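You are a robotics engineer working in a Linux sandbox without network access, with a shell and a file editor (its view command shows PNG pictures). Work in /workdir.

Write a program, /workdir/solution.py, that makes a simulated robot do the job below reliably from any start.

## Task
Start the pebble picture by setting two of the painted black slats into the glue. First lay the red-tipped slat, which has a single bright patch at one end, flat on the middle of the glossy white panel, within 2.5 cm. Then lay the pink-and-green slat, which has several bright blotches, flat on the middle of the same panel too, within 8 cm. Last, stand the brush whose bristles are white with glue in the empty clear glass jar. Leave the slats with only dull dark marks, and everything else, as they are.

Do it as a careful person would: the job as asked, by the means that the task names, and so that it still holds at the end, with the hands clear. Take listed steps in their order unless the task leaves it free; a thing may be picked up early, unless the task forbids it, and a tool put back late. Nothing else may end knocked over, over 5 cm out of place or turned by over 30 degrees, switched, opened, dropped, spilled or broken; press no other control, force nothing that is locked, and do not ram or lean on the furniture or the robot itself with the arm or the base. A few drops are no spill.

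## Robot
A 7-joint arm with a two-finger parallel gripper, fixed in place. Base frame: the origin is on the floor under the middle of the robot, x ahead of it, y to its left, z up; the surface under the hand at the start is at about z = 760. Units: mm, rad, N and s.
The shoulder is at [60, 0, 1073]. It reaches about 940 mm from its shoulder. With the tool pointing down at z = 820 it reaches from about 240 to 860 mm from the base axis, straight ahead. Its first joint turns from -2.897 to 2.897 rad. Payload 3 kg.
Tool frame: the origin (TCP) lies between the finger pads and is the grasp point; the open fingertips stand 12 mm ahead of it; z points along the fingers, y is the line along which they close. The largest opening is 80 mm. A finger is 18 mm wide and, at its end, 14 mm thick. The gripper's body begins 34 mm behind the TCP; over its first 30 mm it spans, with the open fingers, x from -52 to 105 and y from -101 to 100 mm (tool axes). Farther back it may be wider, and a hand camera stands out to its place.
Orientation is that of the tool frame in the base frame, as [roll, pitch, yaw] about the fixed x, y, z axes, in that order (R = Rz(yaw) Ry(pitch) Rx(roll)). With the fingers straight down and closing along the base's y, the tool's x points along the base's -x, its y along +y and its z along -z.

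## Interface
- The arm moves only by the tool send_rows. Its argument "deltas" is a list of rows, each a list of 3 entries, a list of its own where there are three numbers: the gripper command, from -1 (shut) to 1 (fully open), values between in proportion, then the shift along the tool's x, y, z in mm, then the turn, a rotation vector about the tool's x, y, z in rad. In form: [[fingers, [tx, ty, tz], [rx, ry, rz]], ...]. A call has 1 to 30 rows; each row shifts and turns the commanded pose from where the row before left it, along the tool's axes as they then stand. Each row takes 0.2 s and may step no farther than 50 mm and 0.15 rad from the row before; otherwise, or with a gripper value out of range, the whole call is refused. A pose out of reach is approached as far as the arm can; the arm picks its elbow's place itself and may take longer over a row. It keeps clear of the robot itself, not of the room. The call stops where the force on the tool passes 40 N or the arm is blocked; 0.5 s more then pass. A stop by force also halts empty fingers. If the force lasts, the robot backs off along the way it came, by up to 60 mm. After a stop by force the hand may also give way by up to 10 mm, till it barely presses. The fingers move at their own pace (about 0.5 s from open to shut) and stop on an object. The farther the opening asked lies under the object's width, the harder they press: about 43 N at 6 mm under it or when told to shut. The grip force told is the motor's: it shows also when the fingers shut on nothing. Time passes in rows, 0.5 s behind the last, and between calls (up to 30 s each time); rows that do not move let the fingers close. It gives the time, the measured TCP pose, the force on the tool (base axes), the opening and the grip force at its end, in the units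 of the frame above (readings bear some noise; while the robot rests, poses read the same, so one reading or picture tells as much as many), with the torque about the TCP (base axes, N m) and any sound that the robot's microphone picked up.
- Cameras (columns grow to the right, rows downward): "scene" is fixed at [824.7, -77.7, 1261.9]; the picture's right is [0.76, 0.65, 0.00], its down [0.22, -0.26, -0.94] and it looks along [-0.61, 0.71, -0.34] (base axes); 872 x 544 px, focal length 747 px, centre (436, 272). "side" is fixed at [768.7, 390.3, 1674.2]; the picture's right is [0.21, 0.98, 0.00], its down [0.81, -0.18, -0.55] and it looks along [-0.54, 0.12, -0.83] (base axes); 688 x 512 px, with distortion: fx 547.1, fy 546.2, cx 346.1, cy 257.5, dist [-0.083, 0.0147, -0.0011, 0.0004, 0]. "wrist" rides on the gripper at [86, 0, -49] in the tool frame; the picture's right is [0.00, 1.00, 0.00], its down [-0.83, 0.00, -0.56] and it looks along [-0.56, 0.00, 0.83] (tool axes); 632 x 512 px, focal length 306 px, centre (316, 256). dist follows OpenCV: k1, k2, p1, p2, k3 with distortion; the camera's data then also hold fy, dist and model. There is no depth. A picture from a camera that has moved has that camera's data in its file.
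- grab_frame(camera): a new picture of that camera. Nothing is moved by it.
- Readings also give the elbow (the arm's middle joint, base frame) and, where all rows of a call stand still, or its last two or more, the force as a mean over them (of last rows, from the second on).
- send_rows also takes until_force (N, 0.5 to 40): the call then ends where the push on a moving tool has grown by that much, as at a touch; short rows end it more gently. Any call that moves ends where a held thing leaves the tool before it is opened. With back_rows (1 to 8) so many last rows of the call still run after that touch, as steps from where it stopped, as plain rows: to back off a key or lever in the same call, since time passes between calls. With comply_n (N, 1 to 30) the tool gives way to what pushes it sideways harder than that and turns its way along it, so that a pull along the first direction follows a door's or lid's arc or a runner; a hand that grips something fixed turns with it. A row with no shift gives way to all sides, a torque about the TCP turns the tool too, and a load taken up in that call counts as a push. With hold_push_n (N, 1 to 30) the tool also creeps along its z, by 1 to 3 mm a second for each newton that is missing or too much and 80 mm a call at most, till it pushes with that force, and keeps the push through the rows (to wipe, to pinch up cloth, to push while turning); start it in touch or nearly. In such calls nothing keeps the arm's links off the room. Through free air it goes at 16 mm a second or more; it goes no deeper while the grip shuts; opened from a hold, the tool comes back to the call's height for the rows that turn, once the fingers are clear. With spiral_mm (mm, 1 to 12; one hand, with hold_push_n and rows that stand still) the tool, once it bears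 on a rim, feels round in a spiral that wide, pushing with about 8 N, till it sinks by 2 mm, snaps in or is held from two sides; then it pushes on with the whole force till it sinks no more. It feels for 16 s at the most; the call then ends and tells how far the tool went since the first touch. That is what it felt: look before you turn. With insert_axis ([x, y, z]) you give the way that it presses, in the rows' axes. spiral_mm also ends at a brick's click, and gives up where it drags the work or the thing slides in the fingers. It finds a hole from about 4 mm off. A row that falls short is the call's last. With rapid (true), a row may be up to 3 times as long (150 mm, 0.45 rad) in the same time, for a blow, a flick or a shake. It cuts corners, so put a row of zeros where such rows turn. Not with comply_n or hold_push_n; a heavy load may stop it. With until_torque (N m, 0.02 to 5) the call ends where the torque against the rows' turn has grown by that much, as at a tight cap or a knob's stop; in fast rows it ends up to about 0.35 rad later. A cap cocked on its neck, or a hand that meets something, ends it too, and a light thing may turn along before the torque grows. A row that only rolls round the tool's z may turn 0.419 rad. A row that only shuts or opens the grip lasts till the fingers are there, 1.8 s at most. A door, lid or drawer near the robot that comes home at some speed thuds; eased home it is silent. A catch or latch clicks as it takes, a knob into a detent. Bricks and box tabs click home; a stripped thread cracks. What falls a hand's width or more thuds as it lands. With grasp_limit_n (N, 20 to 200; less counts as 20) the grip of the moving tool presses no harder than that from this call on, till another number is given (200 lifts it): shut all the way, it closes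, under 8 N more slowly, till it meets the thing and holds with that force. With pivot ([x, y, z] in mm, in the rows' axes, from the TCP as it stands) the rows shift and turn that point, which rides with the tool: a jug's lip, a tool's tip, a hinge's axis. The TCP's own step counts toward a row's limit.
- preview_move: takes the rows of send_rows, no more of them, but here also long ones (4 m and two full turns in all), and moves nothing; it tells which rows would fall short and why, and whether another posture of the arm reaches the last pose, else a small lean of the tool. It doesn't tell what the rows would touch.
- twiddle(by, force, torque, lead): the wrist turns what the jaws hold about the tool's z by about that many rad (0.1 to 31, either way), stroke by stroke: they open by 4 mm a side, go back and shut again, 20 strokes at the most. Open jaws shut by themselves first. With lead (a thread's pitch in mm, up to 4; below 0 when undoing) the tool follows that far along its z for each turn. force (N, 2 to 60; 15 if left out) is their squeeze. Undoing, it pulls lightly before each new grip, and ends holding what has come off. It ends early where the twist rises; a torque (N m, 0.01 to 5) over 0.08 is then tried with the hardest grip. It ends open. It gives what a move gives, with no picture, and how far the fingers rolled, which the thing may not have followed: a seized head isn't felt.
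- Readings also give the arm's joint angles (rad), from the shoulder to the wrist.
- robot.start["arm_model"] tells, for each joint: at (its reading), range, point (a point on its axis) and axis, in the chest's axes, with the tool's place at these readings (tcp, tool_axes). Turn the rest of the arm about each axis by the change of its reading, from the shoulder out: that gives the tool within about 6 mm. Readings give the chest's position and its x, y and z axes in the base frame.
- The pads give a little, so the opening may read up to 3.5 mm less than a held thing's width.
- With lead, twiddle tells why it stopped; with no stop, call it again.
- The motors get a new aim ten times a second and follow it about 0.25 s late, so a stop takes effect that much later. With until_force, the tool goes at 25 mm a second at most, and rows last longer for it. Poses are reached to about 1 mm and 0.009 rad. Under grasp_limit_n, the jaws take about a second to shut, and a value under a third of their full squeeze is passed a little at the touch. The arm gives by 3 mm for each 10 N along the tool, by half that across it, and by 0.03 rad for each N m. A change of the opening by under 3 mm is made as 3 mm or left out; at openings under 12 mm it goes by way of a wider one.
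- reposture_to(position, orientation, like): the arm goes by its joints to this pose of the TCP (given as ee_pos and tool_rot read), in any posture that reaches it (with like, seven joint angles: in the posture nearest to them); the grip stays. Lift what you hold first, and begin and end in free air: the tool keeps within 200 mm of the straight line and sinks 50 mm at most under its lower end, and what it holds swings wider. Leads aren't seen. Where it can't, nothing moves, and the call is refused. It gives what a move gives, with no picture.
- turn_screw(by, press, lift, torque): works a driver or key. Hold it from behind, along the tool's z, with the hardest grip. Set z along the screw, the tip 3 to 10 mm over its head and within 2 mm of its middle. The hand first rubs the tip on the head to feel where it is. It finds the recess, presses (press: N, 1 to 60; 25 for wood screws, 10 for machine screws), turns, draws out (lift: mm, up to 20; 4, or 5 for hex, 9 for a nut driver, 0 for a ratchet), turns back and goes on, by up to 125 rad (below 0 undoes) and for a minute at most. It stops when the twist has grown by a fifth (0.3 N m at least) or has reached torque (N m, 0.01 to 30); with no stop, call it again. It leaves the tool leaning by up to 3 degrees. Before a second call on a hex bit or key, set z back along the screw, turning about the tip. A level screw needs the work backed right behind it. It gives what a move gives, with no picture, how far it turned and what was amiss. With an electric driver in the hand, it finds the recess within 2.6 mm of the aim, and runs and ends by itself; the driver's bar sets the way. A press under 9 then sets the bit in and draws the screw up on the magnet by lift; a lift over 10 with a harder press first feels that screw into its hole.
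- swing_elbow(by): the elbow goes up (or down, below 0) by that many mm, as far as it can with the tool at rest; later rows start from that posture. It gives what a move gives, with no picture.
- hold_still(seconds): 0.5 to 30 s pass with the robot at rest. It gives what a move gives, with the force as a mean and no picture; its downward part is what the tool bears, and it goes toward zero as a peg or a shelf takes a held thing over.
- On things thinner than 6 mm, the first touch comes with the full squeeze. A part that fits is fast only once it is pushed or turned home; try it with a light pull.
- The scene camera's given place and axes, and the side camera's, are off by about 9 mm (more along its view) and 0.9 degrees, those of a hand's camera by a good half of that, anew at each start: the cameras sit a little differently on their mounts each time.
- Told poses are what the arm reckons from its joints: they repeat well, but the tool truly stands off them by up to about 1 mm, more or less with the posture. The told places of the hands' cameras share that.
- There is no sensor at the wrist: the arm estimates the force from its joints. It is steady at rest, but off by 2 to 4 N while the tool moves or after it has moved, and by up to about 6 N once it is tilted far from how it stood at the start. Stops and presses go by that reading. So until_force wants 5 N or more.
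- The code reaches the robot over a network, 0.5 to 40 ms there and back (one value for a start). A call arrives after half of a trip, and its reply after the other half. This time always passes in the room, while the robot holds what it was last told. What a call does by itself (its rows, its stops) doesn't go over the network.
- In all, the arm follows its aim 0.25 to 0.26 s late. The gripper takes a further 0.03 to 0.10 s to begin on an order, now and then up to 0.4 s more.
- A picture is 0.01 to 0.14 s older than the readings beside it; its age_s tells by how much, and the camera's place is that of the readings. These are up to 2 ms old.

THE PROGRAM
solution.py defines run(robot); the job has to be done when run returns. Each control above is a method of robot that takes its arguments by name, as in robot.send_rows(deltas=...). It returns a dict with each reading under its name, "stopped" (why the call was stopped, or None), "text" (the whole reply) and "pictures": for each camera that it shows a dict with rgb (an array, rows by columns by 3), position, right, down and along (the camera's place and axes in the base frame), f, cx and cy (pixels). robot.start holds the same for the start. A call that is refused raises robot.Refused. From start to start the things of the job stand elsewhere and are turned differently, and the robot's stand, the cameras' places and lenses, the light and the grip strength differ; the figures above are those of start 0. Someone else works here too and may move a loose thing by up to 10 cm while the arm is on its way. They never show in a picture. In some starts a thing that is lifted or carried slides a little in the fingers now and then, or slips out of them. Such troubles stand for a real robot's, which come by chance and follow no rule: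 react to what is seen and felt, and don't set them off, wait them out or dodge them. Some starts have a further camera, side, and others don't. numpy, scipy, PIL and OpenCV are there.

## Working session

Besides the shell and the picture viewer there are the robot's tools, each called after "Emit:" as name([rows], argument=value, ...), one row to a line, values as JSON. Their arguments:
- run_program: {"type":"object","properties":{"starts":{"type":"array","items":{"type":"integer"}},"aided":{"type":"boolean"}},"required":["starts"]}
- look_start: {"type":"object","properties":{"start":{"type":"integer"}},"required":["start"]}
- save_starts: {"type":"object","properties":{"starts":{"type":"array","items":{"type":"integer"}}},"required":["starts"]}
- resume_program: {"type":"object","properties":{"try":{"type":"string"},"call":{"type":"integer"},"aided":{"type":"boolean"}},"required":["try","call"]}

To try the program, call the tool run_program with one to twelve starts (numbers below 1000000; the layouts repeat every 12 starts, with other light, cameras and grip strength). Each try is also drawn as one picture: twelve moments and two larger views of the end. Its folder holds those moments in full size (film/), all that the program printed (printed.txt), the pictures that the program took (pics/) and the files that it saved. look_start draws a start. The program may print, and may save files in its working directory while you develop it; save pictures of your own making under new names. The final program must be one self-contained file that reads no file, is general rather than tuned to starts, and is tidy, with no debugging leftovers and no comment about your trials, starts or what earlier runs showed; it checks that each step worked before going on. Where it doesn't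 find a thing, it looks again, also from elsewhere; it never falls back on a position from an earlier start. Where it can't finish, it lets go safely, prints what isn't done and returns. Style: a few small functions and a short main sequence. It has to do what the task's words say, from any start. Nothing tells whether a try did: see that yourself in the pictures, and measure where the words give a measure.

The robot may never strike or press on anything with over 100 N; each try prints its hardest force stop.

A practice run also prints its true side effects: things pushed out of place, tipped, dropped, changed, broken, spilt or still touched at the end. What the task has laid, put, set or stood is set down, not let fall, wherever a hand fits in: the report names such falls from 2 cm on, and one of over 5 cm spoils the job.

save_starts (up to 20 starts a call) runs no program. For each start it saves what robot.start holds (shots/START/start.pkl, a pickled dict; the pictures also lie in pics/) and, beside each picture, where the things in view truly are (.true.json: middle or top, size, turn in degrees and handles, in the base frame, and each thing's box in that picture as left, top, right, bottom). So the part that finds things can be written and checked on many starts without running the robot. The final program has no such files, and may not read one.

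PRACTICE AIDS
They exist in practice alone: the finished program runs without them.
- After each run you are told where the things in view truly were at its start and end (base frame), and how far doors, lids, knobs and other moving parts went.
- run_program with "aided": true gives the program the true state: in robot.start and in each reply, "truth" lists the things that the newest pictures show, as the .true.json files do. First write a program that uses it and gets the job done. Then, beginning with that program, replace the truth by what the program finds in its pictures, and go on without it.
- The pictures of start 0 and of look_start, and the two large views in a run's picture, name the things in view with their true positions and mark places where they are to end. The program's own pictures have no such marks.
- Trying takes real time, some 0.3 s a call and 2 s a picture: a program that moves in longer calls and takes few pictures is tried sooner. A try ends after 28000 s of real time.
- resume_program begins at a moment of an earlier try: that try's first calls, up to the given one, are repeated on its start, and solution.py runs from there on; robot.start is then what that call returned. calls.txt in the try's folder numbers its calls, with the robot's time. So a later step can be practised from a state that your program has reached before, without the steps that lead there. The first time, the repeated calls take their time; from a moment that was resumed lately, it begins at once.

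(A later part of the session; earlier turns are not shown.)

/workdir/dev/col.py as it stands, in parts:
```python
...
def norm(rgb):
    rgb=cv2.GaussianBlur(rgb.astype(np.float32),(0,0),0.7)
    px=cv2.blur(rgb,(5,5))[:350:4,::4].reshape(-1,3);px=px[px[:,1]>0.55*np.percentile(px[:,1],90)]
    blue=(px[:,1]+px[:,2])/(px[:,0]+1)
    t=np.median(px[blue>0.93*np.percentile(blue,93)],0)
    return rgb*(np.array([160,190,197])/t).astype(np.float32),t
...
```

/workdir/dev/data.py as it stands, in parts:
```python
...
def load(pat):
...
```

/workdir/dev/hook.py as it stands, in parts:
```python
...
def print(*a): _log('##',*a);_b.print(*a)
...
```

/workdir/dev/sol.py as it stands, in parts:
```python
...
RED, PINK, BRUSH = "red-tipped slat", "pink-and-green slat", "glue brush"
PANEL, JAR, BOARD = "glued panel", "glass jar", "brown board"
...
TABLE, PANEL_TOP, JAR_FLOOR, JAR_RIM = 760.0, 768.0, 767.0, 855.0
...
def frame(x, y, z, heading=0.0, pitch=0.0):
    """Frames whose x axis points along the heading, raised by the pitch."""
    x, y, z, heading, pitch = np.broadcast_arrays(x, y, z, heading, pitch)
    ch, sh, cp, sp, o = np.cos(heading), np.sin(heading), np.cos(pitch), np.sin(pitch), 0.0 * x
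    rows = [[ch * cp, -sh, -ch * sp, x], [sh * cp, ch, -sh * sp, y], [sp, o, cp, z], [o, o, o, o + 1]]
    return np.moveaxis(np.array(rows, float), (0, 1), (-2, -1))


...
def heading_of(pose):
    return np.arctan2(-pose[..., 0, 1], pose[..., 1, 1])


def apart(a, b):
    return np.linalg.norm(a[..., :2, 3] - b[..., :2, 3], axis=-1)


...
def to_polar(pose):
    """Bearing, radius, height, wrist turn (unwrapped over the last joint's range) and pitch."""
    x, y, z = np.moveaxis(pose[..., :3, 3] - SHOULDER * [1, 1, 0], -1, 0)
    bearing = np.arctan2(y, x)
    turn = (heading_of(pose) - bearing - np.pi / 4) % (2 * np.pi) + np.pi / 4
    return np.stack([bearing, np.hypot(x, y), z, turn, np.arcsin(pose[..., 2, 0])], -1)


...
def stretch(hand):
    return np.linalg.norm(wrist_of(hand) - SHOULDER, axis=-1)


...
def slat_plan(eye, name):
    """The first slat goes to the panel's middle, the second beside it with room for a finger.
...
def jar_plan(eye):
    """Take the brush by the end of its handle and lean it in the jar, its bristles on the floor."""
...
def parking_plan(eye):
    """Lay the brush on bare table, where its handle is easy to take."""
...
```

```bash
cd /workdir; cat > dev/plantest.py <<'E'
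import sys,json,glob,time,pickle;sys.path.insert(0,'dev')
import numpy as np
from sol import *
NAMES={'red-tipped slat':RED,'pink-and-green slat':PINK,'glued panel':PANEL,'glue brush':BRUSH,'rinsing jar':JAR,'painted board':BOARD}
def truth(i):
    T={}
    for d in glob.glob('shots/*'):
        if int(d[6:])%12!=i: continue
        for f in glob.glob(d+'/pics/*.true.json'):
            for t in json.load(open(f))['things']:
                n=NAMES.get(t['name'])
                if n is None or (n==PANEL and 'top' not in t): continue
                c=t.get('centre',t.get('top'))
                T[n]=frame(c[0],c[1],TABLE if n in(BRUSH,JAR) else PANEL_TOP,np.radians(t['yaw'])+(0 if n==BRUSH else np.pi/2))
    return T
class E:
    def __init__(s,T): s.things=dict(T);s.failed_grasps=[]
    def is_bare_table(s,p): return np.ones(len(p),bool)
def show(tag,e,n,p):
    if p is None: return f'{tag} NONE'
    h=p['hold'];end=p['goal']@h
    return '%s c%.0f s%.0f p%.0f k%.0f r%.0f,%.0f t%.0f,%.0f %s'%(tag,p['cost'],h[0,3],np.degrees(np.arcsin(h[2,0])),np.degrees(np.arcsin(np.sin(heading_of(p['hand'])-heading_of(e.things[n])))),stretch(p['hand']),stretch(end),np.degrees(to_polar(p['hand'])[3]),np.degrees(to_polar(end)[3]),'' if p['feel'] else 'NOFEEL')
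def job(T):
    e=E(T);o=[];ok=True
    for n in (RED,PINK):
        p=slat_plan(e,n);o.append(show(n[:4],e,n,p))
        if p is None: return False,o
        o[-1]+=' d%.0f a%.0f'%(apart(p['goal'],T[PANEL]),np.degrees(heading_of(p['goal'])-heading_of(T[PANEL]))%180);e.things[n]=p['goal']
    p=jar_plan(e)
    if p is None or p['cost']>12:
        q=parking_plan(e);o.append(show('park',e,BRUSH,q))
        if q: e.things[BRUSH]=q['goal'];p=jar_plan(e)
    o.append(show('jar',e,BRUSH,p))
    return p is not None,o
if __name__=='__main__':
    L=[truth(i) for i in range(12)];pickle.dump(L,open('dev/layouts.pkl','wb'))
    for i,T in enumerate(L):
        B=np.linalg.inv(T[BOARD])
        print(i,'board',T[BOARD][:2,3],np.degrees(heading_of(T[BOARD])).round(),{n[:7]:(*(B@T[n])[:2,3].round().astype(int).tolist(),int(np.degrees(heading_of(B@T[n])))) for n in (RED,PINK,PANEL,BRUSH,JAR)})
        t=time.time();print('   ',' | '.join(job(T)[1]),round(time.time()-t,1))
E
python3 dev/plantest.py
```

```text
0 board [164. 705.] 89.0 {'red-tip': (23, -68, -1), 'pink-an': (51, 16, 69), 'glued p': (5, -182, 3), 'glue br': (-31, -367, 130), 'glass j': (-215, -108, -118)}
    red- c5 s-20 p0 k-0 r645,672 t192,113  d0 a90 | pink c12 s0 p0 k-0 r678,634 t255,295  d47 a90 | park c4 s20 p10 k0 r685,674 t344,180  | jar c1 s-54 p30 k0 r493,566 t360,353  0.2
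1 board [114. 705.] 89.0 {'red-tip': (49, -42, -1), 'pink-an': (27, 26, 1), 'glued p': (5, -182, 3), 'glue br': (92, -320, 165), 'glass j': (-356, -520, 69)}
    red- c5 s0 p0 k-0 r676,663 t185,110  d0 a90 | pink c12 s0 p0 k-0 r650,617 t182,111  d47 a90 | park c10 s20 p30 k0 r696,676 t370,130  | jar c1 s-54 p30 k0 r517,653 t305,307  0.2
2 board [114. 705.] 89.0 {'red-tip': (50, -46, -1), 'pink-an': (23, -3, 179), 'glued p': (-16, -189, -172), 'glue br': (-68, -379, -32), 'glass j': (-256, -160, 1)}
    red- c10 s0 p0 k-0 r678,645 t186,116  d0 a90 | pink c11 s0 p0 k0 r648,683 t182,113  d47 a90 | jar c1 s-54 p22 k0 r568,557 t360,355  0.1
3 board [114. 705.] 89.0 {'red-tip': (56, -29, -1), 'pink-an': (31, 51, 37), 'glued p': (97, -218, -98), 'glue br': (-182, -129, 119), 'glass j': (-323, -302, -77)}
    red- c12 s-20 p30 k0 r585,685 t364,319  d0 a40 | pink c20 s-20 p-15 k0 r602,687 t217,142  d47 a40 | jar c1 s-54 p30 k0 r601,432 t141,95  0.2Traceback (most recent call last):
  File "/workdir/dev/plantest.py", line 38, in <module>
    B=np.linalg.inv(T[BOARD])
                    ~^^^^^^^
KeyError: 'brown board'
```

```bash
cd /workdir; sed -i 's/^    return T$/    if BOARD not in T: T[BOARD]=frame(68,706,PANEL_TOP,np.radians(89))\n    return T/' dev/plantest.py; python3 dev/plantest.py | tail -16
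```

```text
4 board [ 68. 706.] 89.0 {'red-tip': (13, -46, -1), 'pink-an': (20, 41, 5), 'glued p': (4, -178, 3), 'glue br': (78, -367, 104), 'glass j': (-224, -260, 7)}
    red- c5 s0 p0 k-0 r638,649 t182,107  d0 a90 | pink c13 s-10 p0 k-0 r635,687 t182,104  d47 a90 | park c16 s20 p30 k-20 r702,676 t328,130  | jar c1 s-54 p30 k0 r517,538 t305,307  0.1
5 board [ 68. 706.] 89.0 {'red-tip': (-3, -157, -1), 'pink-an': (11, -69, -70), 'glued p': (89, -331, -62), 'glue br': (-136, -420, -25), 'glass j': (-332, -410, -180)}
    red- c11 s-20 p30 k0 r543,689 t372,330  d0 a10 | pink c16 s0 p20 k0 r614,684 t295,332  d50 a10 | jar c4 s-54 p22 k0 r514,616 t372,358  0.1
6 board [ 64. 705.] 89.0 {'red-tip': (-2, -45, -1), 'pink-an': (-2, 34, 60), 'glued p': (5, -182, 3), 'glue br': (-181, -307, -118), 'glass j': (-346, -410, 107)}
    red- c5 s10 p0 k-0 r631,651 t182,107  d0 a90 | pink c12 s0 p0 k-0 r622,602 t237,287  d47 a90 | jar c1 s-54 p30 k0 r545,460 t266,267  0.1
7 board [114. 705.] 89.0 {'red-tip': (33, -23, -1), 'pink-an': (27, 26, 1), 'glued p': (5, -182, 3), 'glue br': (-78, -351, 57), 'glass j': (-282, -348, 32)}
    red- c6 s0 p0 k-0 r659,663 t184,110  d0 a90 | pink c12 s0 p0 k-0 r650,617 t182,111  d47 a90 | jar c3 s-54 p30 k0 r676,491 t93,96  0.1
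8 board [ 68. 706.] 89.0 {'red-tip': (-316, -620, -91), 'pink-an': (-245, -634, 133), 'glued p': (-458, -661, 93), 'glue br': (-587, -604, -93), 'glass j': (-343, -281, 87)}
    red- c6 s10 p0 k0 r654,617 t327,253  d0 a90 | pink c12 s10 p0 k0 r688,577 t187,251  d47 a90 | jar c1 s-54 p30 k0 r415,490 t343,348  0.1
9 board [ 705. -114.] -1.0 {'red-tip': (47, -36, -1), 'pink-an': (17, 63, 11), 'glued p': (91, -225, 24), 'glue br': (-155, -186, 105), 'glass j': (-267, -78, 25)}
    red- c8 s20 p10 k0 r679,686 t190,317  d0 a90 | pink c15 s-10 p0 k-0 r573,679 t195,140  d47 a90 | jar c2 s-62 p30 k0 r623,424 t139,314  0.1
10 board [ 68. 706.] 89.0 {'red-tip': (-331, -645, -91), 'pink-an': (-219, -590, 177), 'glued p': (-481, -675, -97), 'glue br': (-672, -693, -129), 'glass j': (-524, -378, 120)}
    red- c6 s0 p0 k0 r660,625 t329,244  d0 a90 | pink c13 s0 p0 k0 r679,588 t228,242  d47 a90 | jar c1 s-54 p30 k0 r517,420 t315,313  0.1
11 board [ 68. 706.] 89.0 {'red-tip': (99, -125, -1), 'pink-an': (77, -69, 1), 'glued p': (134, -332, 11), 'glue br': (-90, -375, -76), 'glass j': (-245, -421, -89)}
    red- c16 s-40 p30 k0 r615,700 t368,352  d0 a140 | pink c20 s-30 p30 k0 r597,684 t366,355  d50 a140 | jar c1 s-62 p30 k0 r546,618 t311,311  0.2
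```

Emit:
run_program(starts=[52,133,108,135,117,106,113,102,104,107,103,110], aided=true)

```text
start 52: the program ran to its end; ended at 8 s after 7 calls; force stops 0; side effects: none; picture: runs/013_start52/film.png
truly, at the start (base frame, mm): red-tipped slat middle [114.0, 718.0, 772.0], turned -2.0 degrees; glued panel top [246.0, 707.0, 768.0], turned 2.0 degrees; pink-and-green slat middle [27.0, 727.0, 772.0], turned 5.0 degrees; glue brush middle [436.0, 778.0, 764.0], turned -167.0 degrees; rinsing jar middle [324.0, 477.0, 807.0], turned 7.0 degrees; red-blotched slat middle [-120.0, 450.0, 764.0], turned 0.0 degrees; blue-dabbed slat middle [-50.0, 450.0, 764.0], turned 0.0 degrees; paint brush middle [-249.0, 535.0, 764.0], turned 178.0 degrees; red-streaked slat middle [20.0, 450.0, 764.0], turned 0.0 degrees
truly, at the end (base frame, mm): red-tipped slat middle [114.0, 718.0, 772.0], turned -2.0 degrees; glued panel top [246.0, 707.0, 768.0], turned 2.0 degrees; pink-and-green slat middle [27.0, 727.0, 772.0], turned 5.0 degrees; glue brush middle [436.0, 778.0, 764.0], turned -167.0 degrees; rinsing jar middle [324.0, 477.0, 807.0], turned 7.0 degrees; blue-dabbed slat middle [-50.0, 450.0, 764.0], turned 0.0 degrees; red-blotched slat middle [-120.0, 450.0, 764.0], turned 0.0 degrees; red-streaked slat middle [20.0, 450.0, 764.0], turned 0.0 degrees; paint brush middle [-249.0, 535.0, 764.0], turned 178.0 degrees; bare panel middle [-200.0, 665.0, 764.0], turned 2.0 degrees; painted board middle [64.0, 705.0, 764.0], turned -1.0 degrees
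The job is not done: a pose was out of reach.

start 133: the program ran to its end; ended at 7 s after 7 calls; force stops 0; side effects: none; picture: runs/013_start133/film.png
truly, at the start (base frame, mm): red-tipped slat middle [157.0, 753.0, 772.0], turned -2.0 degrees; glued panel top [296.0, 707.0, 768.0], turned 2.0 degrees; pink-and-green slat middle [88.0, 732.0, 772.0], turned 0.0 degrees; glue brush middle [436.0, 791.0, 764.0], turned -106.0 degrees; rinsing jar middle [628.0, 340.0, 807.0], turned 68.0 degrees; red-blotched slat middle [-70.0, 450.0, 764.0], turned 0.0 degrees; blue-dabbed slat middle [0.0, 450.0, 764.0], turned 0.0 degrees
truly, at the end (base frame, mm): red-tipped slat middle [157.0, 753.0, 772.0], turned -2.0 degrees; glued panel top [296.0, 707.0, 768.0], turned 2.0 degrees; pink-and-green slat middle [88.0, 732.0, 772.0], turned 0.0 degrees; glue brush middle [436.0, 791.0, 764.0], turned -106.0 degrees; rinsing jar middle [628.0, 340.0, 807.0], turned 68.0 degrees; red-blotched slat middle [-70.0, 450.0, 764.0], turned 0.0 degrees; blue-dabbed slat middle [0.0, 450.0, 764.0], turned 0.0 degrees; paint brush middle [-199.0, 535.0, 764.0], turned 178.0 degrees; red-streaked slat middle [70.0, 450.0, 764.0], turned 0.0 degrees; bare panel middle [-150.0, 665.0, 764.0], turned 2.0 degrees
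The job is not done: a pose was out of reach.

start 108: the program ran to its end; ended at 176 s after 101 calls; force stops 0; side effects: none; picture: runs/013_start108/film.png
truly, at the start (base frame, mm): red-tipped slat middle [232.0, 727.0, 772.0], turned -2.0 degrees; glued panel top [346.0, 707.0, 768.0], turned 2.0 degrees; pink-and-green slat middle [149.0, 756.0, 772.0], turned 68.0 degrees; glue brush middle [530.0, 668.0, 764.0], turned -141.0 degrees; rinsing jar middle [268.0, 488.0, 807.0], turned -120.0 degrees; blue-dabbed slat middle [50.0, 450.0, 764.0], turned 0.0 degrees; red-blotched slat middle [-20.0, 450.0, 764.0], turned 0.0 degrees; red-streaked slat middle [120.0, 450.0, 764.0], turned 0.0 degrees; paint brush middle [-149.0, 535.0, 764.0], turned 178.0 degrees
truly, at the end (base frame, mm): red-tipped slat middle [342.0, 707.0, 772.0], turned -90.0 degrees; glued panel top [346.0, 709.0, 768.0], turned 1.0 degrees; pink-and-green slat middle [346.0, 661.0, 772.0], turned 91.0 degrees; glue brush middle [262.0, 474.0, 836.0], turned 63.0 degrees; rinsing jar middle [268.0, 488.0, 807.0], turned -120.0 degrees; red-streaked slat middle [120.0, 450.0, 764.0], turned 0.0 degrees; blue-dabbed slat middle [50.0, 450.0, 764.0], turned 0.0 degrees; painted board middle [164.0, 705.0, 764.0], turned -1.0 degrees; glued panel middle [343.0, 709.0, 764.0], turned 1.0 degrees; paper sheet middle [350.0, 701.0, 760.0], its own corners [[245.0, 552.0, 760.0], [455.0, 552.0, 761.0], [455.0, 849.0, 761.0], [245.0, 849.0, 760.0]], 100% lying open; red-blotched slat middle [-20.0, 450.0, 764.0], turned 0.0 degrees
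Both slats lie in the glue and the brush stands in the jar.

start 135: the program ran to its end; ended at 135 s after 84 calls; force stops 0; side effects: none; picture: runs/013_start135/film.png
truly, at the start (base frame, mm): red-tipped slat middle [144.0, 760.0, 772.0], turned -2.0 degrees; glued panel top [334.0, 798.0, 768.0], turned -99.0 degrees; pink-and-green slat middle [64.0, 737.0, 772.0], turned 36.0 degrees; glue brush middle [240.0, 521.0, 764.0], turned -152.0 degrees; rinsing jar middle [410.0, 377.0, 807.0], turned -78.0 degrees; paint brush middle [-199.0, 535.0, 764.0], turned 178.0 degrees; red-blotched slat middle [-70.0, 450.0, 764.0], turned 0.0 degrees; blue-dabbed slat middle [0.0, 450.0, 764.0], turned 0.0 degrees; unpainted slat middle [-300.0, 630.0, 764.0], turned 1.0 degrees; bare panel middle [-150.0, 665.0, 764.0], turned 2.0 degrees; red-streaked slat middle [70.0, 450.0, 764.0], turned 0.0 degrees
truly, at the end (base frame, mm): red-tipped slat middle [332.0, 800.0, 772.0], turned -60.0 degrees; glued panel top [334.0, 799.0, 768.0], turned -99.0 degrees; pink-and-green slat middle [364.0, 764.0, 772.0], turned -60.0 degrees; glue brush middle [423.0, 367.0, 836.0], turned 141.0 degrees; rinsing jar middle [410.0, 377.0, 807.0], turned -78.0 degrees; veined round pebble middle [590.0, 541.0, 767.0], turned 156.0 degrees; chipped pebble middle [590.0, 556.0, 768.0], turned -159.0 degrees; round pebble middle [606.0, 550.0, 769.0], turned 61.0 degrees; small veined round pebble middle [614.0, 540.0, 766.0], turned 23.0 degrees; small veined angular pebble middle [580.0, 565.0, 767.0], turned 112.0 degrees; speckled round pebble middle [623.0, 550.0, 767.0], turned -52.0 degrees; large angular pebble middle [591.0, 579.0, 771.0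], turned -46.0 degrees; small chipped pebble middle [645.0, 540.0, 766.0], turned -26.0 degrees; veined angular pebble middle [614.0, 569.0, 767.0], turned 130.0 degrees; small veined round pebble middle [637.0, 549.0, 767.0], turned 10.0 degrees; speckled long pebble middle [629.0, 562.0, 766.0], turned 124.0 degrees
truly, parts that move: blower dial turns from 0 (shut) to 100 (open) degrees: -0 at the start, -0 to -0 on the way, -0 at the end; blower fan turns from 0 (shut) to 360 (open) degrees: -0 at the start, -0 to -0 on the way, -0 at the end
Both slats lie in the glue and the brush stands in the jar.

start 117: the program ran to its end; ended at 151 s after 94 calls; force stops 0; side effects: none; picture: runs/013_start117/film.png
truly, at the start (base frame, mm): red-tipped slat middle [751.0, -151.0, 772.0], turned -92.0 degrees; glued panel top [792.0, -341.0, 768.0], turned -67.0 degrees; pink-and-green slat middle [723.0, -51.0, 772.0], turned -80.0 degrees; glue brush middle [547.0, -297.0, 764.0], turned 104.0 degrees; rinsing jar middle [437.0, -187.0, 807.0], turned -66.0 degrees; red-streaked slat middle [450.0, -70.0, 764.0], turned -90.0 degrees; blue-dabbed slat middle [450.0, 0.0, 764.0], turned -90.0 degrees; red-blotched slat middle [450.0, 70.0, 764.0], turned -90.0 degrees; paper sheet middle [700.0, -300.0, 760.0], its own corners [[552.0, -195.0, 760.0], [552.0, -405.0, 761.0], [848.0, -405.0, 760.0], [848.0, -195.0, 760.0]], 100% lying open; painted board middle [705.0, -114.0, 764.0], turned -91.0 degrees
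truly, at the end (base frame, mm): red-tipped slat middle [792.0, -343.0, 772.0], turned 23.0 degrees; glued panel top [793.0, -341.0, 768.0], turned -67.0 degrees; pink-and-green slat middle [747.0, -354.0, 772.0], turned -158.0 degrees; glue brush middle [432.0, -170.0, 837.0], turned -74.0 degrees; rinsing jar middle [437.0, -187.0, 807.0], turned -66.0 degrees; red-streaked slat middle [450.0, -70.0, 764.0], turned -90.0 degrees; blue-dabbed slat middle [450.0, 0.0, 764.0], turned -90.0 degrees; red-blotched slat middle [450.0, 70.0, 764.0], turned -90.0 degrees; painted board middle [705.0, -114.0, 764.0], turned -91.0 degrees; paper sheet middle [700.0, -300.0, 760.0], its own corners [[552.0, -195.0, 760.0], [551.0, -405.0, 761.0], [848.0, -405.0, 760.0], [849.0, -195.0, 760.0]], 100% lying open
truly, parts that move: blower dial turns from 0 (shut) to 100 (open) degrees: -0 at the start, -0 to -0 on the way, -0 at the end
Setback with the pink-and-green slat: it slipped out of the fingers.
Both slats lie in the glue and the brush stands in the jar.

start 106: the program ran to its end; ended at 132 s after 77 calls; force stops 0; side effects: none; picture: runs/013_start106/film.png
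truly, at the start (base frame, mm): red-tipped slat middle [707.0, 364.0, 772.0], turned -92.0 degrees; glued panel top [734.0, 213.0, 768.0], turned -97.0 degrees; pink-and-green slat middle [654.0, 477.0, 772.0], turned 177.0 degrees; glue brush middle [749.0, 22.0, 764.0], turned -40.0 degrees; rinsing jar middle [437.0, 175.0, 807.0], turned 119.0 degrees; small chipped pebble middle [490.0, -95.0, 766.0], turned -116.0 degrees; small veined round pebble middle [490.0, -64.0, 766.0], turned -67.0 degrees; round pebble middle [495.0, -124.0, 770.0], turned 125.0 degrees; round pebble middle [500.0, -56.0, 769.0], turned -29.0 degrees; small veined round pebble middle [499.0, -87.0, 767.0], turned -80.0 degrees; speckled round pebble middle [500.0, -73.0, 767.0], turned -142.0 degrees; veined round pebble middle [491.0, -40.0, 767.0], turned 66.0 degrees; speckled round pebble middle [500.0, -105.0, 767.0], turned 147.0 degrees; speckled round pebble middle [515.0, -94.0, 770.0], turned -163.0 degrees; speckled round pebble middle [497.0, -146.0, 768.0], turned -159.0 degrees; chipped pebble middle [506.0, -40.0, 768.0], turned 111.0 degrees
truly, at the end (base frame, mm): red-tipped slat middle [733.0, 214.0, 772.0], turned 172.0 degrees; glued panel top [736.0, 213.0, 768.0], turned -97.0 degrees; pink-and-green slat middle [687.0, 232.0, 772.0], turned 172.0 degrees; glue brush middle [416.0, 181.0, 842.0], turned -21.0 degrees; rinsing jar middle [437.0, 175.0, 807.0], turned 119.0 degrees; paper sheet middle [650.0, 250.0, 760.0], its own corners [[502.0, 355.0, 760.0], [502.0, 145.0, 761.0], [799.0, 145.0, 760.0], [798.0, 355.0, 760.0]], 100% lying open; red-streaked slat middle [400.0, 480.0, 764.0], turned -90.0 degrees; small long pebble middle [500.0, -28.0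, 766.0], turned -166.0 degrees; small veined angular pebble middle [515.0, -30.0, 767.0], turned 22.0 degrees; veined round pebble middle [491.0, -40.0, 767.0], turned 66.0 degrees; chipped pebble middle [506.0, -40.0, 768.0], turned 111.0 degrees; large angular pebble middle [529.0, -41.0, 771.0], turned -136.0 degrees; long pebble middle [552.0, -30.0, 767.0], turned 14.0 degrees; round pebble middle [500.0, -56.0, 769.0], turned -29.0 degrees; long pebble middle [568.0, -29.0, 766.0], turned -156.0 degrees; small veined round pebble middle [490.0, -64.0, 766.0], turned -67.0 degrees
truly, parts that move: blower dial turns from 0 (shut) to 100 (open) degrees: -0 at the start, -0 to -0 on the way, -0 at the end; blower fan turns from 0 (shut) to 360 (open) degrees: -0 at the start, -0 to -0 on the way, -0 at the end
Both slats lie in the glue and the brush stands in the jar.

start 113: the program ran to its end; ended at 147 s after 91 calls; force stops 0; side effects: none; picture: runs/013_start113/film.png
truly, at the start (base frame, mm): red-tipped slat middle [225.0, 700.0, 772.0], turned -2.0 degrees; glued panel top [400.0, 789.0, 768.0], turned -63.0 degrees; pink-and-green slat middle [137.0, 716.0, 772.0], turned -71.0 degrees; glue brush middle [486.0, 563.0, 764.0], turned 64.0 degrees; rinsing jar middle [472.0, 367.0, 807.0], turned 179.0 degrees; red-blotched slat middle [-20.0, 450.0, 764.0], turned 0.0 degrees; paint brush middle [-149.0, 535.0, 764.0], turned 178.0 degrees; blue-dabbed slat middle [50.0, 450.0, 764.0], turned 0.0 degrees; bare panel middle [-100.0, 665.0, 764.0], turned 2.0 degrees; unpainted slat middle [-250.0, 630.0, 764.0], turned 1.0 degrees; red-streaked slat middle [120.0, 450.0, 764.0], turned 0.0 degrees; unpainted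 slat middle [-298.0, 636.0, 764.0], turned 0.0 degrees
truly, at the end (base frame, mm): red-tipped slat middle [399.0, 787.0, 772.0], turned -53.0 degrees; glued panel top [400.0, 790.0, 768.0], turned -63.0 degrees; pink-and-green slat middle [422.0, 748.0, 772.0], turned -53.0 degrees; glue brush middle [459.0, 357.0, 836.0], turned 38.0 degrees; rinsing jar middle [472.0, 367.0, 807.0], turned 179.0 degrees; veined round pebble middle [640.0, 541.0, 767.0], turned 156.0 degrees; small long pebble middle [628.0, 550.0, 766.0], turned -76.0 degrees; chipped pebble middle [640.0, 556.0, 768.0], turned -159.0 degrees; small veined round pebble middle [664.0, 540.0, 766.0], turned 23.0 degrees; round pebble middle [656.0, 550.0, 769.0], turned 61.0 degrees; small veined angular pebble middle [630.0, 565.0, 767.0], turned 112.0 degrees; speckled round pebble middle [673.0, 550.0, 767.0], turned -52.0 degrees; large angular pebble middle [641.0, 579.0, 771.0], turned -46.0 degrees; small chipped pebble middle [695.0, 540.0, 766.0], turned -26.0 degrees; small veined round pebble middle [687.0, 549.0, 767.0], turned 10.0 degrees; veined angular pebble middle [664.0, 569.0, 767.0], turned 130.0 degrees
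truly, parts that move: blower dial turns from 0 (shut) to 100 (open) degrees: -0 at the start, -0 to -0 on the way, -0 at the end
Both slats lie in the glue and the brush stands in the jar.

start 102: the program ran to its end; ended at 206 s after 130 calls; force stops 0; side effects: none; picture: runs/013_start102/film.png
truly, at the start (base frame, mm): red-tipped slat middle [109.0, 702.0, 772.0], turned -2.0 degrees; glued panel top [246.0, 707.0, 768.0], turned 2.0 degrees; pink-and-green slat middle [30.0, 704.0, 772.0], turned 59.0 degrees; glue brush middle [368.0, 519.0, 764.0], turned -30.0 degrees; rinsing jar middle [468.0, 352.0, 807.0], turned 106.0 degrees; blue-dabbed slat middle [-50.0, 450.0, 764.0], turned 0.0 degrees; red-blotched slat middle [-120.0, 450.0, 764.0], turned 0.0 degrees; red-streaked slat middle [20.0, 450.0, 764.0], turned 0.0 degrees; paint brush middle [-249.0, 535.0, 764.0], turned 178.0 degrees; bare panel middle [-200.0, 665.0, 764.0], turned 2.0 degrees
truly, at the end (base frame, mm): red-tipped slat middle [245.0, 708.0, 772.0], turned -89.0 degrees; glued panel top [246.0, 708.0, 768.0], turned 2.0 degrees; pink-and-green slat middle [235.0, 662.0, 772.0], turned 90.0 degrees; glue brush middle [458.0, 364.0, 836.0], turned -52.0 degrees; rinsing jar middle [468.0, 352.0, 807.0], turned 106.0 degrees; veined round pebble middle [540.0, 541.0, 767.0], turned 156.0 degrees; small long pebble middle [528.0, 550.0, 766.0], turned -76.0 degrees; chipped pebble middle [540.0, 556.0, 768.0], turned -159.0 degrees; round pebble middle [556.0, 550.0, 769.0], turned 61.0 degrees; small veined angular pebble middle [530.0, 565.0, 767.0], turned 112.0 degrees; small veined round pebble middle [564.0, 540.0, 766.0], turned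 23.0 degrees; speckled round pebble middle [573.0, 550.0, 767.0], turned -52.0 degrees; large angular pebble middle [541.0, 579.0, 771.0], turned -46.0 degrees; veined angular pebble middle [564.0, 569.0, 767.0], turned 130.0 degrees; small veined round pebble middle [587.0, 549.0, 767.0], turned 10.0 degrees; small chipped pebble middle [595.0, 540.0, 766.0], turned -26.0 degrees
Setback with the pink-and-green slat: it slipped out of the fingers.
Setback with the pink-and-green slat: it slipped out of the fingers.
Setback with the pink-and-green slat: it slipped out of the fingers.
Both slats lie in the glue and the brush stands in the jar.

start 104: the program ran to its end; ended at 127 s after 80 calls; force stops 0; side effects: none; picture: runs/013_start104/film.png
truly, at the start (base frame, mm): red-tipped slat middle [682.0, 379.0, 772.0], turned -92.0 degrees; glued panel top [721.0, 237.0, 768.0], turned 92.0 degrees; pink-and-green slat middle [698.0, 450.0, 772.0], turned 132.0 degrees; glue brush middle [662.0, 109.0, 764.0], turned -5.0 degrees; rinsing jar middle [343.0, 358.0, 807.0], turned 86.0 degrees; large angular pebble middle [529.0, -41.0, 771.0], turned -136.0 degrees; small veined angular pebble middle [515.0, -30.0, 767.0], turned 22.0 degrees; long pebble middle [552.0, -30.0, 767.0], turned 14.0 degrees; small long pebble middle [500.0, -28.0, 766.0], turned -166.0 degrees; chipped pebble middle [506.0, -40.0, 768.0], turned 111.0 degrees; long pebble middle [568.0, -29.0, 766.0], turned -156.0 degrees; veined round pebble middle [491.0, -40.0, 767.0], turned 66.0 degrees; speckled chipped pebble middle [563.0, -43.0, 768.0], turned 171.0 degrees; small round pebble middle [589.0, -30.0, 767.0], turned -137.0 degrees; angular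 pebble middle [547.0, -50.0, 768.0], turned 112.0 degrees; long pebble middle [580.0, -38.0, 767.0], turned 101.0 degrees
truly, at the end (base frame, mm): red-tipped slat middle [723.0, 235.0, 772.0], turned -178.0 degrees; glued panel top [722.0, 238.0, 768.0], turned 92.0 degrees; pink-and-green slat middle [675.0, 242.0, 772.0], turned -178.0 degrees; glue brush middle [332.0, 347.0, 836.0], turned 44.0 degrees; rinsing jar middle [343.0, 358.0, 807.0], turned 86.0 degrees; red-streaked slat middle [400.0, 480.0, 764.0], turned -90.0 degrees; blue-dabbed slat middle [400.0, 550.0, 764.0], turned -90.0 degrees; red-blotched slat middle [400.0, 620.0, 764.0], turned -90.0 degrees
truly, parts that move: blower dial turns from 0 (shut) to 100 (open) degrees: -0 at the start, -0 to -0 on the way, -0 at the end
Both slats lie in the glue and the brush stands in the jar.

start 107: the program ran to its end; ended at 127 s after 80 calls; force stops 0; side effects: none; picture: runs/013_start107/film.png
truly, at the start (base frame, mm): red-tipped slat middle [195.0, 803.0, 772.0], turned -2.0 degrees; glued panel top [402.0, 834.0, 768.0], turned 10.0 degrees; pink-and-green slat middle [138.0, 782.0, 772.0], turned 0.0 degrees; glue brush middle [441.0, 609.0, 764.0], turned 13.0 degrees; rinsing jar middle [485.0, 454.0, 807.0], turned -90.0 degrees; red-streaked slat middle [120.0, 500.0, 764.0], turned 0.0 degrees; blue-dabbed slat middle [50.0, 500.0, 764.0], turned 0.0 degrees
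truly, at the end (base frame, mm): red-tipped slat middle [402.0, 833.0, 772.0], turned -31.0 degrees; glued panel top [402.0, 835.0, 768.0], turned 9.0 degrees; pink-and-green slat middle [432.0, 793.0, 772.0], turned -31.0 degrees; glue brush middle [468.0, 454.0, 837.0], turned 0.0 degrees; rinsing jar middle [485.0, 454.0, 807.0], turned -90.0 degrees; veined round pebble middle [640.0, 591.0, 767.0], turned 156.0 degrees; small veined angular pebble middle [630.0, 615.0, 767.0], turned 112.0 degrees; chipped pebble middle [640.0, 606.0, 768.0], turned -159.0 degrees; round pebble middle [656.0, 600.0, 769.0], turned 61.0 degrees; large angular pebble middle [641.0, 629.0, 771.0], turned -46.0 degrees; small veined round pebble middle [664.0, 590.0, 766.0], turned 23.0 degrees; long pebble middle [630.0, 652.0, 767.0], turned 104.0 degrees; veined angular pebble middle [664.0, 619.0, 767.0], turned 130.0 degrees; speckled round pebble middle [673.0, 600.0, 767.0], turned -52.0 degrees; long pebble middle [629.0, 668.0, 766.0], turned -66.0 degrees; angular pebble middle [650.0, 647.0, 768.0], turned -158.0 degrees
Both slats lie in the glue and the brush stands in the jar.

start 103: the program ran to its end; ended at 141 s after 91 calls; force stops 0; side effects: none; picture: runs/013_start103/film.png
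truly, at the start (base frame, mm): red-tipped slat middle [138.0, 738.0, 772.0], turned -2.0 degrees; glued panel top [296.0, 707.0, 768.0], turned 2.0 degrees; pink-and-green slat middle [88.0, 732.0, 772.0], turned 0.0 degrees; glue brush middle [464.0, 621.0, 764.0], turned 146.0 degrees; rinsing jar middle [457.0, 417.0, 807.0], turned 32.0 degrees; red-streaked slat middle [70.0, 450.0, 764.0], turned 0.0 degrees; blue-dabbed slat middle [0.0, 450.0, 764.0], turned 0.0 degrees; red-blotched slat middle [-70.0, 450.0, 764.0], turned 0.0 degrees; painted board middle [114.0, 705.0, 764.0], turned -1.0 degrees; glued panel middle [293.0, 707.0, 764.0], turned 2.0 degrees; paper sheet middle [300.0, 700.0, 760.0], its own corners [[195.0, 552.0, 760.0], [405.0, 552.0, 761.0], [405.0, 848.0, 761.0], [195.0, 849.0, 760.0]], 100% lying open
truly, at the end (base frame, mm): red-tipped slat middle [293.0, 707.0, 772.0], turned -89.0 degrees; glued panel top [296.0, 708.0, 768.0], turned 2.0 degrees; pink-and-green slat middle [291.0, 660.0, 772.0], turned -90.0 degrees; glue brush middle [471.0, 405.0, 838.0], turned 139.0 degrees; rinsing jar middle [457.0, 417.0, 807.0], turned 32.0 degrees; veined round pebble middle [590.0, 541.0, 767.0], turned 156.0 degrees; small long pebble middle [578.0, 550.0, 766.0], turned -76.0 degrees; chipped pebble middle [590.0, 556.0, 768.0], turned -159.0 degrees; round pebble middle [606.0, 550.0, 769.0], turned 61.0 degrees; small veined round pebble middle [614.0, 540.0, 766.0], turned 23.0 degrees; small veined angular pebble middle [580.0, 565.0, 767.0], turned 112.0 degrees; speckled round pebble middle [623.0, 550.0, 767.0], turned -52.0 degrees; large angular pebble middle [591.0, 579.0, 771.0], turned -46.0 degrees; small chipped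 pebble middle [645.0, 540.0, 766.0], turned -26.0 degrees; small veined round pebble middle [637.0, 549.0, 767.0], turned 10.0 degrees; veined angular pebble middle [614.0, 569.0, 767.0], turned 130.0 degrees
Both slats lie in the glue and the brush stands in the jar.

start 110: the program ran to its end; ended at 134 s after 78 calls; force stops 0; side effects: none; picture: runs/013_start110/film.png
truly, at the start (base frame, mm): red-tipped slat middle [161.0, 754.0, 772.0], turned -2.0 degrees; glued panel top [303.0, 686.0, 768.0], turned -174.0 degrees; pink-and-green slat middle [117.0, 728.0, 772.0], turned 178.0 degrees; glue brush middle [492.0, 630.0, 764.0], turned 56.0 degrees; rinsing jar middle [270.0, 446.0, 807.0], turned 0.0 degrees; red-streaked slat middle [70.0, 450.0, 764.0], turned 0.0 degrees; blue-dabbed slat middle [0.0, 450.0, 764.0], turned 0.0 degrees; red-blotched slat middle [-70.0, 450.0, 764.0], turned 0.0 degrees
truly, at the end (base frame, mm): red-tipped slat middle [307.0, 690.0, 772.0], turned -85.0 degrees; glued panel top [303.0, 687.0, 768.0], turned -174.0 degrees; pink-and-green slat middle [291.0, 735.0, 772.0], turned 94.0 degrees; glue brush middle [263.0, 432.0, 836.0], turned 64.0 degrees; rinsing jar middle [270.0, 446.0, 807.0], turned 0.0 degrees; red-streaked slat middle [70.0, 450.0, 764.0], turned 0.0 degrees; blue-dabbed slat middle [0.0, 450.0, 764.0], turned 0.0 degrees; glued panel middle [306.0, 687.0, 764.0], turned -174.0 degrees; paper sheet middle [300.0, 700.0, 760.0], its own corners [[195.0, 552.0, 760.0], [405.0, 552.0, 761.0], [405.0, 849.0, 761.0], [195.0, 849.0, 760.0]], 100% lying open; painted board middle [114.0, 705.0, 764.0], turned -1.0 degrees; red-blotched slat middle [-70.0, 450.0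, 764.0], turned 0.0 degrees
Both slats lie in the glue and the brush stands in the jar.
```

```bash
cd /workdir; cat runs/013_start52/trace.txt runs/013_start133/trace.txt | cut -c1-200; head -4 runs/013_start135/trace.txt | cut -c1-200; grep -c REFUSED runs/013*/trace.txt
```

```text
REFUSED reposture_to it found no way there; nothing moved
REFUSED reposture_to it found no way there; nothing moved
1 send 13 3.2 [-77.6, 414.4, 1134.8] w 80.0 F [1, 1, 0] q [0.1, -1.5, 1.0, 2.2, 1.1, 2.0, 0.5]   SHORT
REFUSED reposture_to it found no way there; nothing moved
2 send 26 6.2 [-81.7, 492.2, 1127.6] w 80.0 F [1, 2, 0] q [-0.1, -1.3, 1.2, 1.8, 1.0, 2.0, -0.6]   SHORT
3 send 16 6.9 [-81.6, 492.1, 1127.6] w 80.0 F [1, 2, 0] q [-0.1, -1.3, 1.2, 1.8, 1.0, 2.0, -0.6]   SHORT
4 send 16 7.7 [-81.7, 492.1, 1127.6] w 80.0 F [1, 2, 0] q [-0.1, -1.3, 1.2, 1.8, 1.0, 2.0, -0.6]   SHORT
## The job is not done: a pose was out of reach.
cpu 0.1
REFUSED reposture_to it found no way there; nothing moved
REFUSED reposture_to it found no way there; nothing moved
1 send 13 2.8 [-74.8, 397.7, 1164.6] w 79.9 F [0, 2, 0] q [0.1, -1.5, 0.9, 2.1, 1.1, 2.1, 0.6]   SHORT
REFUSED reposture_to it found no way there; nothing moved
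2 send 27 5.7 [-79.8, 483.7, 1146.2] w 79.9 F [0, 0, 0] q [-0.1, -1.3, 1.1, 1.8, 1.1, 2.1, -0.5]   SHORT
3 send 16 6.4 [-80.3, 484.8, 1146.0] w 79.9 F [0, -1, 0] q [-0.1, -1.3, 1.1, 1.8, 1.1, 2.1, -0.5]   SHORT
4 send 16 7.2 [-80.3, 484.8, 1146.0] w 79.9 F [0, -1, 0] q [-0.1, -1.3, 1.1, 1.8, 1.1, 2.1, -0.5]   SHORT
## The job is not done: a pose was out of reach.
cpu 0.1
1 repo 0 5.2 [-75.8, 607.6, 1118.4] w 79.9 F [1, 1, -1] q [1.9, 0.3, 0.0, 1.6, -0.5, 1.4, -1.2]   
2 look 0  brownb[113,709] pink-an(3,-0) red-tip(3,1) pads 2 [1.1, 0.8, 3.3]
3 repo 0 9.1 [75.5, 623.0, 1118.5] w 79.9 F [2, 3, 1] q [1.7, 0.3, -0.1, 1.6, -0.4, 1.4, -1.2]   
4 look 1  brownb[113,709] gluebr(0,-3) gluedp(-9,1) pink-an(3,-0) red-tip(4,2) pads 2 [1.0, 0.8, 3.3]
runs/013_start102/trace.txt:0
runs/013_start103/trace.txt:0
runs/013_start104/trace.txt:0
runs/013_start106/trace.txt:0
runs/013_start107/trace.txt:0
runs/013_start108/trace.txt:0
runs/013_start110/trace.txt:0
runs/013_start113/trace.txt:0
runs/013_start117/trace.txt:0
runs/013_start133/trace.txt:3
runs/013_start135/trace.txt:0
runs/013_start52/trace.txt:3
```

```bash
cd /workdir; python3 - <<'E'
import pickle
g=pickle.load(open('shots/52/start.pkl','rb'))
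print(g.keys());print(g['text'][:1500]);print(g['arm_model'])
E
python3 -c "
from PIL import Image
a=Image.open('/workdir/shots/52/pics/000_scene.png');b=Image.open('/workdir/shots/52/pics/000_side.png')
c=Image.new('RGB',(a.width+b.width,a.height));c.paste(a,(0,0));c.paste(b,(a.width,0));c.save('/tmp/a.png')"
```

```text
dict_keys(['stopped', 'text', 'clock', 'ee_pos', 'tool_rot', 'force', 'ft_torque', 'gripper_width', 'gripper_force', 'joint angles', 'elbow', 'chest position', 'chest axes', 'pictures', 'arm_model'])
clock: 0.0
ee_pos: [-163.4, 348.7, 1136.8]
tool_rot: [3.142, 0.0, -3.142]
force: [0.0, 0.0, 0.0]
ft_torque: [0.0, 0.0, 0.0]
gripper_width: 80.0
gripper_force: 0.0
joint angles: [1.143, -0.698, 0.806, 2.332, 0.492, 1.363, 1.707]
elbow: [-60.0, -120.0, 1351.9]
chest position: [0.1, -0.1, 1073.0]
chest axes: [[1.0, 0.0, 0.0], [0.0, 1.0, 0.0], [0.0, 0.0, 1.0]]
{'at': [1.14284, -0.69778, 0.80599, 2.33141, 0.49288, 1.36363, 1.70658], 'range': [[-2.86234, 2.86234], [-1.72788, 1.72788], [-2.86234, 2.86234], [0.10472, 3.03687], [-2.86234, 2.86234], [-0.57596, 3.12414], [-3.64774, 2.07694]], 'point': [[60.0, 0.0, 0.0], [60.0, 0.0, 0.0], [-24.3, -184.7, 242.1], [-60.3, -120.2, 278.8], [-151.8, 261.7, 270.8], [-151.8, 261.7, 270.8], [-163.6, 348.8, 163.8]], 'axis': [[0.0, 0.0, 1.0], [-0.9098, 0.415, 0.0], [-0.2666, -0.5846, 0.7663], [-0.8594, -0.2157, -0.4636], [-0.1322, 0.9696, -0.206], [-0.9908, -0.1353, -0.0008], [0.0008, -0.0003, -1.0]], 'slides': [False, False, False, False, False, False, False], 'tcp': [-163.5, 348.8, 63.8], 'tool_axes': [[-1.0, 0.0001, -0.0008], [0.0001, 1.0, -0.0003], [0.0008, -0.0003, -1.0]]}
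```

View /tmp/a.png

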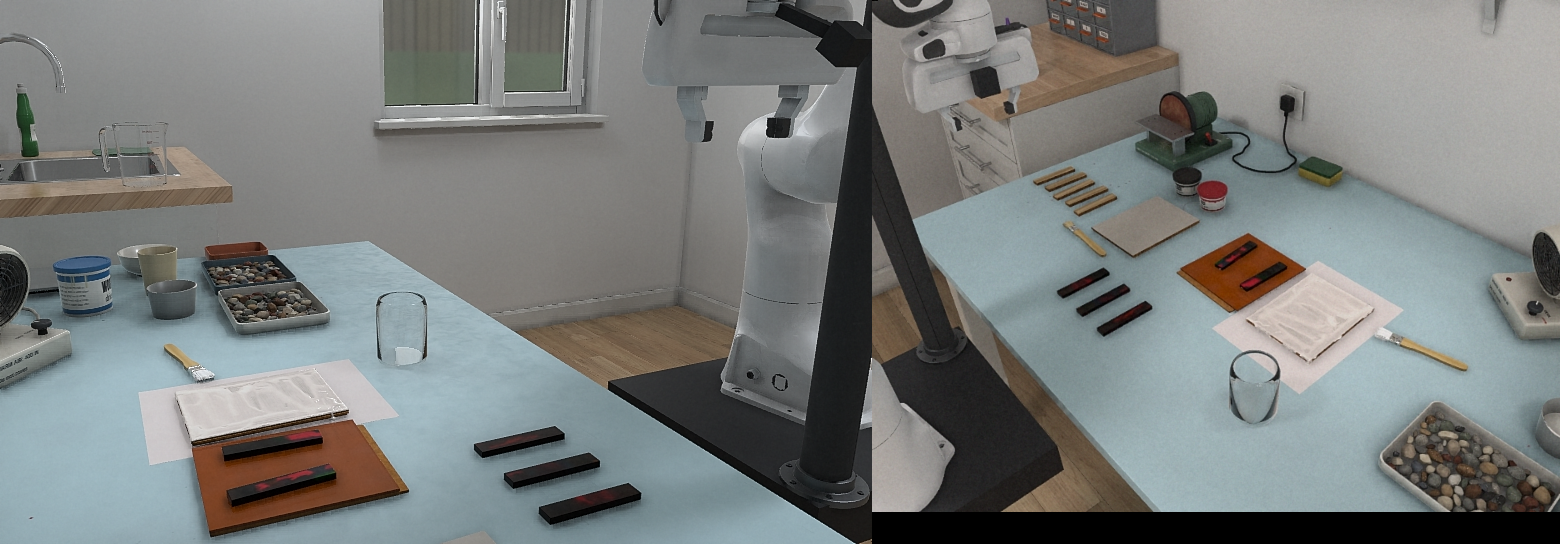

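```bash
cd /workdir; python3 - <<'E'
import pickle,numpy as np,glob
from PIL import Image
g=pickle.load(open('shots/52/start.pkl','rb'))
def ray(p,u,v):
    d=np.array(p['along'])+np.array(p['right'])*(u-p['cx'])/p['f']+np.array(p['down'])*(v-p['cy'])/p['f'];return np.array(p['position']),d/np.linalg.norm(d)
def tri(a,b):
    A=0;B=0
    for o,d in (a,b):
        M=np.eye(3)-np.outer(d,d);A=A+M;B=B+M@o
    return np.linalg.solve(A,B)
P=g['pictures']
print({k:(np.round(v['position']),np.round(v['along'],2)) for k,v in P.items()})
base=tri(ray(P['scene'],830,485),ray(P['side'],69,348));print(base)
o,d=ray(P['scene'],848,45);t=np.linalg.norm(base[:2]-o[:2])/np.linalg.norm(d[:2]);print(o+t*d)
ims=[]
for n in (133,124,136,135,125,113):
    for c in ('scene','side'):
        f=f'shots/{n}/pics/000_{c}.png'
        try: ims.append(Image.open(f).resize((480,320)))
        except: pass
c=Image.new('RGB',(480*4,320*3))
for i,m in enumerate(ims[:12]): c.paste(m,(480*(i%4),320*(i//4)))
c.save('/tmp/a.png')
E
```

```text
{'scene': (array([-661.,  858., 1186.]), array([ 0.87, -0.4 , -0.27])), 'wrist': (array([-250.,  348., 1186.]), array([ 0.56, -0.  , -0.83])), 'side': (array([ 741.,   28., 1518.]), array([-0.58,  0.55, -0.6 ]))}
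[-179.69184329  183.41279468  736.93518752]
[-157.55591736  199.78632892 1201.37684798]
```

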